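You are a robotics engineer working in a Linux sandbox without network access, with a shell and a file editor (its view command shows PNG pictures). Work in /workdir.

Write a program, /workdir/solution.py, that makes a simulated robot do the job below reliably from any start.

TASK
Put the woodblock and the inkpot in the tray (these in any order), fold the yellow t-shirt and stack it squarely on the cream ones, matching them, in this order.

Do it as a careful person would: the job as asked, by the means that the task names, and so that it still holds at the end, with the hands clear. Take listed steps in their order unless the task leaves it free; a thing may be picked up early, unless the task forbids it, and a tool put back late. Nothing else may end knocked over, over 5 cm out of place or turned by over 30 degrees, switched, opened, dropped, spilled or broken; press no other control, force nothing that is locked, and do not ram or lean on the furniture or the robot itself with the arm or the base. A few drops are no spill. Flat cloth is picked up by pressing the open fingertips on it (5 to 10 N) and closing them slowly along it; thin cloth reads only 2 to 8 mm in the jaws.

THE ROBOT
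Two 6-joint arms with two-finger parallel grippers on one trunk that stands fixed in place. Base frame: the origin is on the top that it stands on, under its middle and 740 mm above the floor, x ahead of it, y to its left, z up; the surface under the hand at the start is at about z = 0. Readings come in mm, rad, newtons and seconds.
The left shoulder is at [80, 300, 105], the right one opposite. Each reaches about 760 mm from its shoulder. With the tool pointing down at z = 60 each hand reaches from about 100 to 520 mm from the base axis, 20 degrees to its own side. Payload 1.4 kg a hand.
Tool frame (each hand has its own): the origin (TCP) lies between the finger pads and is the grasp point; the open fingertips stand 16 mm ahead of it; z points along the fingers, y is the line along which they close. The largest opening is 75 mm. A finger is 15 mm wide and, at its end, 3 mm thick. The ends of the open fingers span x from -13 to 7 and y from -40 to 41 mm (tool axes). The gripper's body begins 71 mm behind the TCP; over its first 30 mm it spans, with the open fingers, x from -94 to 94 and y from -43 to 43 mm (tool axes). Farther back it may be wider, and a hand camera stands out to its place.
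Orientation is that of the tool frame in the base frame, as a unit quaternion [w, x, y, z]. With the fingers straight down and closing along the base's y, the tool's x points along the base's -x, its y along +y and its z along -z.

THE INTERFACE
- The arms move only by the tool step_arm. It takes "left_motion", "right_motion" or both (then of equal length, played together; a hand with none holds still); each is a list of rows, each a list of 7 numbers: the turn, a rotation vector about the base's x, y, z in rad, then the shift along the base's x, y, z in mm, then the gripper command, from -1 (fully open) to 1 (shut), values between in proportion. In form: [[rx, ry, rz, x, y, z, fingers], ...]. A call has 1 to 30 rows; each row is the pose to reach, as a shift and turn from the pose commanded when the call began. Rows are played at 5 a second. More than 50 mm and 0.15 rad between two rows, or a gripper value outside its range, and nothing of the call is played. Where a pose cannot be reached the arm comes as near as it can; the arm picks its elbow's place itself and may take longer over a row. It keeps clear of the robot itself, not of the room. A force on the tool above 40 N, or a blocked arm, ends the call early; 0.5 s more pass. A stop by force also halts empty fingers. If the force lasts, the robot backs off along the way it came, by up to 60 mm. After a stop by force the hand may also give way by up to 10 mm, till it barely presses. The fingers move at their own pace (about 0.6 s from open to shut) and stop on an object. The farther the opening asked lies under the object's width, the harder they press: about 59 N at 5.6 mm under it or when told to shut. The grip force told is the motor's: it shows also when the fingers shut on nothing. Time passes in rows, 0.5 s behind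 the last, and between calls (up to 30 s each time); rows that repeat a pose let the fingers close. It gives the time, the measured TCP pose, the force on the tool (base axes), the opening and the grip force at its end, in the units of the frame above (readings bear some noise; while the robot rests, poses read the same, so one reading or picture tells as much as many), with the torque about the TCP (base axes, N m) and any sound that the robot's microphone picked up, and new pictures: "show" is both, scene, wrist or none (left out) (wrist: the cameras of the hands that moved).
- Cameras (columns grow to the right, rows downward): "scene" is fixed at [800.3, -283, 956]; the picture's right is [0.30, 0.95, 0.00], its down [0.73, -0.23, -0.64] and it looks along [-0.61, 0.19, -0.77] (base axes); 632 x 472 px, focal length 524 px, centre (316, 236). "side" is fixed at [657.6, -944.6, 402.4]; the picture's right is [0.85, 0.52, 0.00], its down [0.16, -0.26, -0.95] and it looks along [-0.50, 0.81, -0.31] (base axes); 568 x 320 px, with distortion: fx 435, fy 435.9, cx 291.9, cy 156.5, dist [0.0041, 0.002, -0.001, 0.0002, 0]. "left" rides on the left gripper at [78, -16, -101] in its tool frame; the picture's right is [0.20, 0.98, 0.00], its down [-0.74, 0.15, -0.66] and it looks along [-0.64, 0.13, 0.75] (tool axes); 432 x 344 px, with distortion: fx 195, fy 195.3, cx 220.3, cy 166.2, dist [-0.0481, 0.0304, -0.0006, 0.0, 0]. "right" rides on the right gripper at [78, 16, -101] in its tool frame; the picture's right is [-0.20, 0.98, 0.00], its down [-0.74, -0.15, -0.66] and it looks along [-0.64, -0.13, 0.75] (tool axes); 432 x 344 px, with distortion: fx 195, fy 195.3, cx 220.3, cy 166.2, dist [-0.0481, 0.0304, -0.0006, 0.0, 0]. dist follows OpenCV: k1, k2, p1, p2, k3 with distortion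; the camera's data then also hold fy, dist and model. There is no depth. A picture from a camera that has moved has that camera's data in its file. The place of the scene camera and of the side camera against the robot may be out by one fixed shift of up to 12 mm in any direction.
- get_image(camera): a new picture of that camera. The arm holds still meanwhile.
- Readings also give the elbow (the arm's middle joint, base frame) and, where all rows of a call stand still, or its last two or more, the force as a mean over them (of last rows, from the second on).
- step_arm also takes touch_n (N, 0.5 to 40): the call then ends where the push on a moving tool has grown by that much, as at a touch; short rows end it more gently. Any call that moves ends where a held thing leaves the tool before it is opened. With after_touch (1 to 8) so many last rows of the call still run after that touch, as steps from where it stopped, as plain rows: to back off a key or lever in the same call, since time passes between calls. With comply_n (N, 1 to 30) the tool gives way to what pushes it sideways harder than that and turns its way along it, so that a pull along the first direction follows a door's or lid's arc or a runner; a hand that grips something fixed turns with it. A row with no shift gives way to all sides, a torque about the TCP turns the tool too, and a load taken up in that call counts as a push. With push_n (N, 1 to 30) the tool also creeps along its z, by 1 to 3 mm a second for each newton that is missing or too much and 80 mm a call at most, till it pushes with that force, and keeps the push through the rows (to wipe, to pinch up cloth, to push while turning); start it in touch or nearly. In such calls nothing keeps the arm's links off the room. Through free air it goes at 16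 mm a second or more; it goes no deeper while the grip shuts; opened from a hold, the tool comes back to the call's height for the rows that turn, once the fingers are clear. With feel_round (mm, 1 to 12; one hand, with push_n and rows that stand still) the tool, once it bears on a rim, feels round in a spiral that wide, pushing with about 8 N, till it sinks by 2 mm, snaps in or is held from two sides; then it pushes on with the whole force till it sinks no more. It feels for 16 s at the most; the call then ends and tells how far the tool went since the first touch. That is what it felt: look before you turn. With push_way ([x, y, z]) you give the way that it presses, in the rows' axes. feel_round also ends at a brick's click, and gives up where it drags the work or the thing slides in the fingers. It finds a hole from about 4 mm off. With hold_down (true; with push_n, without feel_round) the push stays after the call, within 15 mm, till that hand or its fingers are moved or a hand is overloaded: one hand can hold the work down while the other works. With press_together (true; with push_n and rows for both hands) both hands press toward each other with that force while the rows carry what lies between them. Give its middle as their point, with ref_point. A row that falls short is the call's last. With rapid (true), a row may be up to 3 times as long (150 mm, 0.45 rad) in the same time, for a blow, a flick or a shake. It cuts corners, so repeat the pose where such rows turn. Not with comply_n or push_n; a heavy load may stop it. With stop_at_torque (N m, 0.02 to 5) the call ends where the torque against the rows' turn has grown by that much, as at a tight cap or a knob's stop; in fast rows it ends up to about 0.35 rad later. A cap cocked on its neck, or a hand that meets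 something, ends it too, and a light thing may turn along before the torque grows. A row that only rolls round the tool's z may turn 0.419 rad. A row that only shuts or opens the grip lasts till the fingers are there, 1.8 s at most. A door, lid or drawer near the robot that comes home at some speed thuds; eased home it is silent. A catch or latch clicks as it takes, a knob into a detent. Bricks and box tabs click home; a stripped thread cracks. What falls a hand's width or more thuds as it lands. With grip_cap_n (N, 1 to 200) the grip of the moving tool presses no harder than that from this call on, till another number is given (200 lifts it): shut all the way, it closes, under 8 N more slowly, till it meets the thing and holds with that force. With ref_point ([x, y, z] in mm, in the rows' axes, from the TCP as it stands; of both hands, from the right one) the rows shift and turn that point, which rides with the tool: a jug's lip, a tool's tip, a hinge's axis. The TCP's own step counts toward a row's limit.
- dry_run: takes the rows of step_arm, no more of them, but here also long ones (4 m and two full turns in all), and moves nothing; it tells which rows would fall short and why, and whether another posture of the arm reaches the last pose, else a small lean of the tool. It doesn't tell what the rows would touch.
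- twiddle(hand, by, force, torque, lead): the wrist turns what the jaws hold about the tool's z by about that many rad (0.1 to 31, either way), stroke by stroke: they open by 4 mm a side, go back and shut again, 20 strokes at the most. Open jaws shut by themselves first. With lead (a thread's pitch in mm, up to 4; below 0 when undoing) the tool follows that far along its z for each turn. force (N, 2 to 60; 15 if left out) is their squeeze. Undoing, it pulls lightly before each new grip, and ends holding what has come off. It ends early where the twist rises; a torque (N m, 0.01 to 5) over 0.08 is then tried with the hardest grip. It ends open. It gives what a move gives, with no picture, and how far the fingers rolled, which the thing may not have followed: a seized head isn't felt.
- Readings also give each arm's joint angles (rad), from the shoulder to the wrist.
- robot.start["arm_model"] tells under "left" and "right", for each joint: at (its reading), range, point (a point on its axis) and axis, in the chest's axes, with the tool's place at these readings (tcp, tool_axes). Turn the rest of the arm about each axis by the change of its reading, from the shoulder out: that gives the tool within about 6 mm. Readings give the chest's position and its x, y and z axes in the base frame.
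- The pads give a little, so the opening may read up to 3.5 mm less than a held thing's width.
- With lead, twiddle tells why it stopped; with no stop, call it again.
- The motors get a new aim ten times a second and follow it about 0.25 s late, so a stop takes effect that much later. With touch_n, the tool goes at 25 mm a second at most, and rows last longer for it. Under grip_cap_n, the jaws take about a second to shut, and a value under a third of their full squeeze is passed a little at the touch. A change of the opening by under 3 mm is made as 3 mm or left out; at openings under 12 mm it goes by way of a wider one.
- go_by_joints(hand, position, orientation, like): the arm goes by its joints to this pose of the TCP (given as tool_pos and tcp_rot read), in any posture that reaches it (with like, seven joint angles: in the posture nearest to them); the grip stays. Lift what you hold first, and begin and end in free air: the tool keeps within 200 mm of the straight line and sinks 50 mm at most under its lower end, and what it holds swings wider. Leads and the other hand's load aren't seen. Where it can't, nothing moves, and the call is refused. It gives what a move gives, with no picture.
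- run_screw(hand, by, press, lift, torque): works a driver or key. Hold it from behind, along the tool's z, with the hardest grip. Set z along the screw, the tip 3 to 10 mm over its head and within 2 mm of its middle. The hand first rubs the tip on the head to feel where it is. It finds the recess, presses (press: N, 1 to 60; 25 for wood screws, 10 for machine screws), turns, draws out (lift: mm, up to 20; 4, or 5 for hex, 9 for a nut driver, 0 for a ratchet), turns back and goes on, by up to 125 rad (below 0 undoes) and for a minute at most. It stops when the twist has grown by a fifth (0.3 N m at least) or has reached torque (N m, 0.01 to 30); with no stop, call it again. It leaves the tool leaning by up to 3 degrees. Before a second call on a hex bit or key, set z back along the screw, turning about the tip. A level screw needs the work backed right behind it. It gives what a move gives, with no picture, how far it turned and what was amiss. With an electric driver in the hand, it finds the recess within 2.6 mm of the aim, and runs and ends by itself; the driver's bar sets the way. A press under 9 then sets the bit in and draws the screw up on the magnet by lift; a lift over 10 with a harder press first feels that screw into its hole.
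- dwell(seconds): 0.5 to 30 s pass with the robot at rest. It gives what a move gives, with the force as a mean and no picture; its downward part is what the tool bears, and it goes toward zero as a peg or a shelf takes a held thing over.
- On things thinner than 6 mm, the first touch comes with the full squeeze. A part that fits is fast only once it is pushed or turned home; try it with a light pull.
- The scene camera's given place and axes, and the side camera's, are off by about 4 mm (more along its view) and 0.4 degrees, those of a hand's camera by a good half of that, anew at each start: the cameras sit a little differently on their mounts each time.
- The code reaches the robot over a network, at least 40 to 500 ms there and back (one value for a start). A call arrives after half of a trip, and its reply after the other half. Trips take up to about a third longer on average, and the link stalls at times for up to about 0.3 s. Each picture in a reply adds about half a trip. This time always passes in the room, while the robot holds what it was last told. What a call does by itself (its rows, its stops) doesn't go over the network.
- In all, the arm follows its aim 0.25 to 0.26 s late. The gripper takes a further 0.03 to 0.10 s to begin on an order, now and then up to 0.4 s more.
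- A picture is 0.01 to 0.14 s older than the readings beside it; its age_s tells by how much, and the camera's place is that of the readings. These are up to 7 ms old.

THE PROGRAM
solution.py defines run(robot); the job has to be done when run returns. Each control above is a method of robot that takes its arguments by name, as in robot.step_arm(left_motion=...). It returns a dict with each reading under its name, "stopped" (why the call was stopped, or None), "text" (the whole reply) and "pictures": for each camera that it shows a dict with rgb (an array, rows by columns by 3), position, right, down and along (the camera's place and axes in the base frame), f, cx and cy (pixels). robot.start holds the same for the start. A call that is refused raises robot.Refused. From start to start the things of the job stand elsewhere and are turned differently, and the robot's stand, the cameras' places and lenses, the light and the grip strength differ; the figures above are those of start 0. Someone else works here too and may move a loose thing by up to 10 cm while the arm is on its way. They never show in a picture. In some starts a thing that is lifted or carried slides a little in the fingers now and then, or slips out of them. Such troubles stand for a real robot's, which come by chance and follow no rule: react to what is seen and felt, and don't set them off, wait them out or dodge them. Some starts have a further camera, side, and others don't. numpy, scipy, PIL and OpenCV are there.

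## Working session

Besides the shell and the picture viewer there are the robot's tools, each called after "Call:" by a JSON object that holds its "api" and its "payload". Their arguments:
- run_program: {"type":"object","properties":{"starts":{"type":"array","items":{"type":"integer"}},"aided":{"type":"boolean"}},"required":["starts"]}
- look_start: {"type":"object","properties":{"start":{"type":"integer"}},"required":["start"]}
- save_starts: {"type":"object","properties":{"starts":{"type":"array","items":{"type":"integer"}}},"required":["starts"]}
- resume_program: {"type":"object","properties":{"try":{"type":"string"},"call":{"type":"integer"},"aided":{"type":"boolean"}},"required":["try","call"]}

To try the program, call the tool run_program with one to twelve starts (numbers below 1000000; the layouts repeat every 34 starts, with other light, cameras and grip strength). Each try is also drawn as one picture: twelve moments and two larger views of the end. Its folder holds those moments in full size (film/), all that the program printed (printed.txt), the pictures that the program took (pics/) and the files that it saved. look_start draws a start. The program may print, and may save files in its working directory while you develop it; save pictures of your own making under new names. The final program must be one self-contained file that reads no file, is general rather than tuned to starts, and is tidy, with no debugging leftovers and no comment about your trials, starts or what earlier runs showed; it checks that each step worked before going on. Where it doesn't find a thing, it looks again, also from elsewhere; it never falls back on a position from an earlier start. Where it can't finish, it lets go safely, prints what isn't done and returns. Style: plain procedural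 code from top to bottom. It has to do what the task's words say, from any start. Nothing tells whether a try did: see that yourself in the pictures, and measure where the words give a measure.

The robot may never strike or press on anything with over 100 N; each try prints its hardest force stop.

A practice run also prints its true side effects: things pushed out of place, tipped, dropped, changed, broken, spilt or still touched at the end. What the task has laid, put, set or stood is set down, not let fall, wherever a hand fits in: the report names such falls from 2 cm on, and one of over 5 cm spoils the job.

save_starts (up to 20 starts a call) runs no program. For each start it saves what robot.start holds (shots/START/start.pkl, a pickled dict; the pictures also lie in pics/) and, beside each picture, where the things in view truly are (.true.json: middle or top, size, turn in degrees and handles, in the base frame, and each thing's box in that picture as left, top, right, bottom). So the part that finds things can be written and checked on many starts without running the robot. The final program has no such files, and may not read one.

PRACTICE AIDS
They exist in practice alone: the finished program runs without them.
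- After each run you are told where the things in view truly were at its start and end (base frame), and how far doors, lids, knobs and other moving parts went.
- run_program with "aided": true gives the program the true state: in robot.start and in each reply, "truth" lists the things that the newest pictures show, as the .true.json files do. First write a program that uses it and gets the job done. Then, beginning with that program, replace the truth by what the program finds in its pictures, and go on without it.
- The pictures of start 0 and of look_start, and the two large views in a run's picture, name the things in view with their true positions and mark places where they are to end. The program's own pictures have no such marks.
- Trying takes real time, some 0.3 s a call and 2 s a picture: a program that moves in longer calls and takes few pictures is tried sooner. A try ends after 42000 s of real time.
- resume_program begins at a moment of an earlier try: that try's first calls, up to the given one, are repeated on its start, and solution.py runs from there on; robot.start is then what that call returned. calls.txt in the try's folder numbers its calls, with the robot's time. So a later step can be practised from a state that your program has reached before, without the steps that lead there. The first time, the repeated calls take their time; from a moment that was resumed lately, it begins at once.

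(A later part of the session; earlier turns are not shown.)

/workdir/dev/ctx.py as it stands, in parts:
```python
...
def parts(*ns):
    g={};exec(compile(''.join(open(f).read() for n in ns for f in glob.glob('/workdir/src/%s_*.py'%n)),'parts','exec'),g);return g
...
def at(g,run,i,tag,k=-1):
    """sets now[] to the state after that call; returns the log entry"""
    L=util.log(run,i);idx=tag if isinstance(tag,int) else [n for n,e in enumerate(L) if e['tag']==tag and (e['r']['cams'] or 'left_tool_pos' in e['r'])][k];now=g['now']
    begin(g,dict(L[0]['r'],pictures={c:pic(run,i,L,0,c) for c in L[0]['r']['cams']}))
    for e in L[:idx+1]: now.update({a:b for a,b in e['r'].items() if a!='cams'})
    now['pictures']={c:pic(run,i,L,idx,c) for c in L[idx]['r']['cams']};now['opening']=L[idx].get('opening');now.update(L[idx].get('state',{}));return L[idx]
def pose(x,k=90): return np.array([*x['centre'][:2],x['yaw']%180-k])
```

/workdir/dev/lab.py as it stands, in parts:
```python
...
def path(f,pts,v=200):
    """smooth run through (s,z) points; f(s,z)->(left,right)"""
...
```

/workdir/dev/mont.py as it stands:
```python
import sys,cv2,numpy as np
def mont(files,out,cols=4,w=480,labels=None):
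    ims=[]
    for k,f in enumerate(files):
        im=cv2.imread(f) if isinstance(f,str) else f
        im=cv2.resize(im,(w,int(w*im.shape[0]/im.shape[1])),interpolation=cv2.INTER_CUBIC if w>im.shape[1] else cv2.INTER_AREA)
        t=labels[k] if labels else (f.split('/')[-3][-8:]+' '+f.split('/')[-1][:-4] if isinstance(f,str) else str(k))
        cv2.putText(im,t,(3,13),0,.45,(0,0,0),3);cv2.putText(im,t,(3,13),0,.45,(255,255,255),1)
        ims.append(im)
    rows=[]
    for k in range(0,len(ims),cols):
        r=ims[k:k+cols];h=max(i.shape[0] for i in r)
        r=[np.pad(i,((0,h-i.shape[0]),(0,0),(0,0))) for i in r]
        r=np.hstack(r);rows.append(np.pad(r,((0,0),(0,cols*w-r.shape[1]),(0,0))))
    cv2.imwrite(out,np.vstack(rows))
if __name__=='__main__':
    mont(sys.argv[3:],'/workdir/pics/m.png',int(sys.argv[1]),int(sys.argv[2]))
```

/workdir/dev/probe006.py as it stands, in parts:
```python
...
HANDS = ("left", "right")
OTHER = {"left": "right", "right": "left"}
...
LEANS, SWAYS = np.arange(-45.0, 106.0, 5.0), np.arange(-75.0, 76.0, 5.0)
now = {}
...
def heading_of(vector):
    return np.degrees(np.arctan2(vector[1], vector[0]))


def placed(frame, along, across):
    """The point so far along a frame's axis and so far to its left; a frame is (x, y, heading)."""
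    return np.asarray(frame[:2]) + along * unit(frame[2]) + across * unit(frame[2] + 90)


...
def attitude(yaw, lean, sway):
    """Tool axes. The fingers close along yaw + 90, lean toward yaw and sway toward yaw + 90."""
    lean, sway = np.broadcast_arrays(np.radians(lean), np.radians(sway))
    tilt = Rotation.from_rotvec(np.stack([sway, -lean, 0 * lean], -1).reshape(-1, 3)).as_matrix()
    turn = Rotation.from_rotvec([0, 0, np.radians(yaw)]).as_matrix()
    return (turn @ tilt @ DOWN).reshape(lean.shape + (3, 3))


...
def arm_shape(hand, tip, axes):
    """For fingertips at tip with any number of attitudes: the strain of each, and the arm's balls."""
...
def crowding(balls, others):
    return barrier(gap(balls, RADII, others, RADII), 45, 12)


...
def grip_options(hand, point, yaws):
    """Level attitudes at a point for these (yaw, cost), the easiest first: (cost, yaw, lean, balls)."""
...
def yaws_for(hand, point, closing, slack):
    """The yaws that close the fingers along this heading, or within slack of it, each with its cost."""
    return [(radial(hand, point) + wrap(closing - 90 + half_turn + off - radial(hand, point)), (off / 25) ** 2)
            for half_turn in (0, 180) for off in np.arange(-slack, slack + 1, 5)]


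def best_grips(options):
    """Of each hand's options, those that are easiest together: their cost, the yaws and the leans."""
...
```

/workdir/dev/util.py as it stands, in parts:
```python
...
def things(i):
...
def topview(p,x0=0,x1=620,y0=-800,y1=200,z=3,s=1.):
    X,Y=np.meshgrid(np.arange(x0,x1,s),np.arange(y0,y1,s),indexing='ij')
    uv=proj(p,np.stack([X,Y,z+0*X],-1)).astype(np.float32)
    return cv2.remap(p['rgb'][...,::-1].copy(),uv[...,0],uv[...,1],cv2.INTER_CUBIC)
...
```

```bash
cd /workdir; cat > /tmp/l3.py <<'E'
import sys;sys.path.insert(0,'/workdir/dev')
from ctx import *
np.set_printoptions(precision=0,suppress=True,linewidth=200)
ims=[];labs=[]
g=parts('a','b');now=g['now']
for i in (19,15,13,1,3,18,26,25,6,17,24,9):
    L=util.log(6,i)
    for e in L:
        for n in e.get('notes',[]):
            if isinstance(n[0],str) and n[0]=='drag': print(i,*[np.round(x) for x in n[1:]])
    if i in(19,13,18,3,25,17):
      try:
        at(g,6,i,'cuff_hover');c=now['pictures']['right'];t=g['tip_of']('right')
        im=util.topview(c,t[0]-130,t[0]+130,t[1]-150,t[1]+110,3,.8);cv2.circle(im,(187,162),4,(0,0,255),1);ims.append(im);labs.append('%d yaw %d'%(i,g['attitude_of']('right')[0]))
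        at(g,6,i,'look2');c=now['pictures']['scene'];t=np.array(util.yel(L[[k for k,e in enumerate(L) if e['tag']=='look2'][-1]])['centre'])
        ims.append(util.topview(c,t[0]-250,t[0]+250,t[1]-270,t[1]+330,3,1.5));labs.append('look2')
      except Exception as ex: print(i,ex)
mont(ims,'/workdir/pics/m.png',6,300,labs)
E
python3 /tmp/l3.py
```

```text
19 [ 252. -279.] [ 247. -220.] [335 -90] [320  40] -45.0 -47.0
15 [ 258. -403.] [ 253. -343.] [ 350. -210.] [255. -60.] -40.0 -49.0
13 [ 286. -388.] [ 280. -328.] [ 335. -209.] [320. -79.] -58.0 -60.0
1 [ 291. -226.] [ 285. -166.] [ 350 -110] [255  40] -41.0 -40.0
3 [ 321. -413.] [ 316. -354.] [ 350. -292.] [ 255. -142.] -55.0 -61.0
18 [ 257. -422.] [ 252. -362.] [ 335. -201.] [320. -71.] -40.0 -59.0
26 [ 239. -426.] [ 234. -366.] [ 350. -229.] [255. -79.] -51.0 -51.0
25 [ 249. -515.] [ 244. -455.] [ 350. -291.] [ 255. -141.] -49.0 -61.0
6 [ 164. -490.] [ 203. -444.] [ 350. -303.] [ 255. -153.] -67.0 -63.0
17 [ 168. -485.] [ 207. -439.] [ 350. -295.] [ 255. -145.] -62.0 -62.0
24 [ 154. -419.] [ 193. -373.] [ 350. -197.] [255. -47.] -53.0 -48.0
9 [ 139. -414.] [ 178. -368.] [ 350. -221.] [255. -71.] -71.0 -50.0
```

View /workdir/pics/m.png

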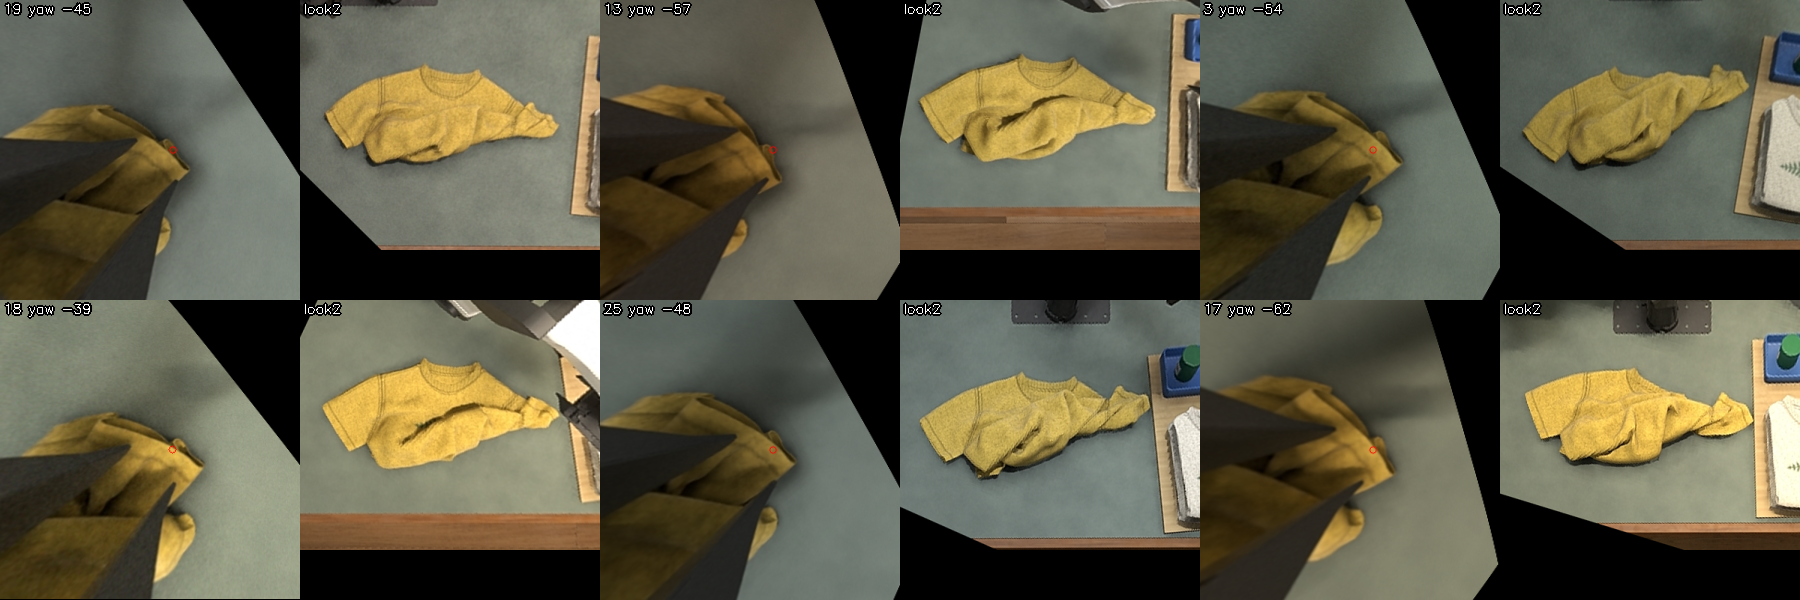

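```bash
cd /workdir; cat > /tmp/l4.py <<'E'
import sys;sys.path.insert(0,'/workdir/dev')
from ctx import *
np.set_printoptions(precision=1,suppress=True,linewidth=200)
g=parts('a','b','c');now=g['now'];globals().update({k:v for k,v in g.items() if not k.startswith('__')})
def free(pts,yaws):
    S={h:arm_shape(h,np.array(pts[h]),attitude(yaws[h],LEANS[::2,None],SWAYS[::2])) for h in pts};o={}
    line=heading_of(np.subtract(pts['left'],pts['right']))
    for h in pts:
        a=np.radians(line-yaws[h]);w=(LEANS[::2,None]**2+SWAYS[::2]**2)/90**2+((LEANS[::2,None]*np.cos(a)+SWAYS[::2]*np.sin(a))/40)**2
        c=(S[h][0]+w).ravel();k=np.argsort(c)[:70];o[h]=(c[k],S[h][1].reshape(-1,19,3)[k])
    return (o['left'][0][:,None]+o['right'][0]+crowding(o['left'][1][:,None],o['right'][1])).min()
for i in sorted(range(34),key=lambda i:util.things(i)['cream1']['centre'][1]):
    if i in(22,16,30,27,28,21,33,12,7,14,2,32,26,18): continue
    p=pose(util.things(i)['cream1']);out=[]
    for sd in(1,-1):
      for nh in('right','left'):
        al={nh:-45,OTHER[nh]:85};P=lambda s,z:{h:(*placed(p,al[h],s*sd),48+z) for h in HANDS}
        c,y,l=best_grips({h:grip_options(h,P(55,0)[h],yaws_for(h,P(55,0)[h],p[2]+90,15)) for h in HANDS})
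        out.append('%+d%s %4.1f y%4d,%4d l%3d,%3d| %4.1f %4.1f %4.1f'%(sd,nh[0],min(c,99),y['left']-p[2],y['right']-p[2],l['left'],l['right'],*[min(99,free(P(*q),y)) for q in((90,330),(-105,160),(78,12))]))
    print('%2d %3d %3d %3d'%(i,*p),*out[::2],'||',out[1][:8],out[3][:8],sep='   ')
E
python3 /tmp/l4.py
```

```text
 6 362 -27 -12   +1r  1.9 y  -9, 175 l 20,-30|  1.8  1.2  0.3   -1r  7.7 y -15, 175 l 30,-20|  2.2  0.8  0.5   ||   +1l  4.9   -1l  1.8
20 364 -21  -2   +1r  2.0 y -10, 175 l 20,-30|  1.6  2.0  0.4   -1r  9.7 y  15, -10 l 45, 45|  1.9  0.5  0.4   ||   +1l  5.8   -1l  2.0
 3 430 -12  -9   +1r  2.8 y -14, 175 l 25,-30|  2.3  2.4  0.6   -1r  7.9 y -14, 170 l 35,-30|  2.8  1.2  0.8   ||   +1l  9.0   -1l  3.4
17 353  -2   2   +1r  2.1 y -10, 175 l 20,-30|  1.4  1.8  0.3   -1r  8.5 y -15, 165 l 25,-15|  2.6  0.4  0.4   ||   +1l  5.7   -1l  2.0
25 398   7   6   +1r  2.3 y -15, 164 l 20,-30|  1.5  2.0  0.4   -1r  9.0 y -15,  14 l 45, 45|  2.0  0.7  0.4   ||   +1l  6.3   -1l  2.2
 4 412  34  -2   +1r  2.0 y  -9, 175 l 20,-30|  2.0  2.2  0.6   -1r  4.3 y -14, 170 l 30,-30|  2.4  0.9  0.7   ||   +1l  9.0   -1l  2.8
 0 359  42  -2   +1r  2.0 y  -9, 174 l 20,-30|  1.7  1.3  0.2   -1r  2.6 y -15, 175 l 20,-25|  2.0  0.5  0.5   ||   +1l  9.4   -1l  2.2
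13 382  62  -1   +1r  2.0 y -10, 175 l 20,-30|  1.7  1.6  0.4   -1r  2.4 y -15, 170 l 20,-30|  1.7  0.6  0.4   ||   +1l  9.4   -1l  2.5
 9 339  78   7   +1r  1.7 y   5,   5 l  0, 45|  1.7  0.5  0.3   -1r  2.2 y -14, 170 l 20,-30|  1.8  0.5  0.5   ||   +1l 11.8   -1l  5.4
31 356  91  21   +1r  1.3 y   0,   0 l  0, 45|  1.6  0.5  0.3   -1r  2.6 y-165,   0 l -5, 45|  1.6  2.6  0.7   ||   +1l 13.4   -1l  7.0
15 388  93  14   +1r  1.7 y   0,   0 l  5, 45|  1.8  0.6  0.3   -1r  4.3 y-165,   0 l -5, 45|  1.5  9.2  0.8   ||   +1l 13.1   -1l  5.1
 5 415  97   1   +1r  2.3 y  -9, 175 l 20,-30|  2.2  1.9  0.6   -1r  2.6 y -15, 170 l 25,-30|  2.0  0.9  0.7   ||   +1l 15.3   -1l  6.1
24 404 100   7   +1r  2.2 y -10, 170 l 20,-30|  1.9  2.2  0.5   -1r  2.7 y -15, 165 l 20,-30|  1.7  0.6  0.6   ||   +1l 13.0   -1l  5.0
23 433 110  -8   +1r  6.2 y -15,  14 l 20, 45|  3.4  0.9  0.7   -1r  2.3 y -14, 175 l 25,-30|  1.9  1.5  0.6   ||   +1l 42.8   -1l  9.0
11 409 147  13   +1r  2.8 y -14,  14 l 10, 45|  2.5  0.8  0.4   -1r  5.2 y -14,  14 l 15, 45|  2.0  1.0  0.4   ||   +1l 44.2   -1l 11.8
19 410 190  -5   +1r 50.2 y  -4,  15 l 15, 45|  4.2  0.8  0.6   -1r  2.0 y  -9, 180 l 20,-30|  1.9  1.3  0.8   ||   +1l 99.0   -1l  9.7
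 1 431 231 -18   +1r 99.0 y -15, 195 l 30,-30| 17.2  1.3  0.9   -1r 24.2 y  -5, 195 l 25,-30|  2.7  2.4  0.8   ||   +1l 99.0   -1l 47.2
 8 453 308   0   +1r 99.0 y -15,  14 l 25, 45| 27.7  1.6  5.3   -1r 56.2 y -15,  15 l 20, 45|  3.1 10.3  0.8   ||   +1l 99.0   -1l 99.0
10 421 364   8   +1r 99.0 y -15,  14 l 25, 45| 43.4  1.5 19.5   -1r 82.8 y -14,  15 l 15, 45|  3.7 24.0  0.8   ||   +1l 99.0   -1l 99.0
29 463 376   3   +1r 99.0 y -14,  14 l 30, 45| 66.6  2.1 38.6   -1r 99.0 y  -9,  15 l 20, 45|  4.8 46.9  1.3   ||   +1l 99.0   -1l 99.0
```

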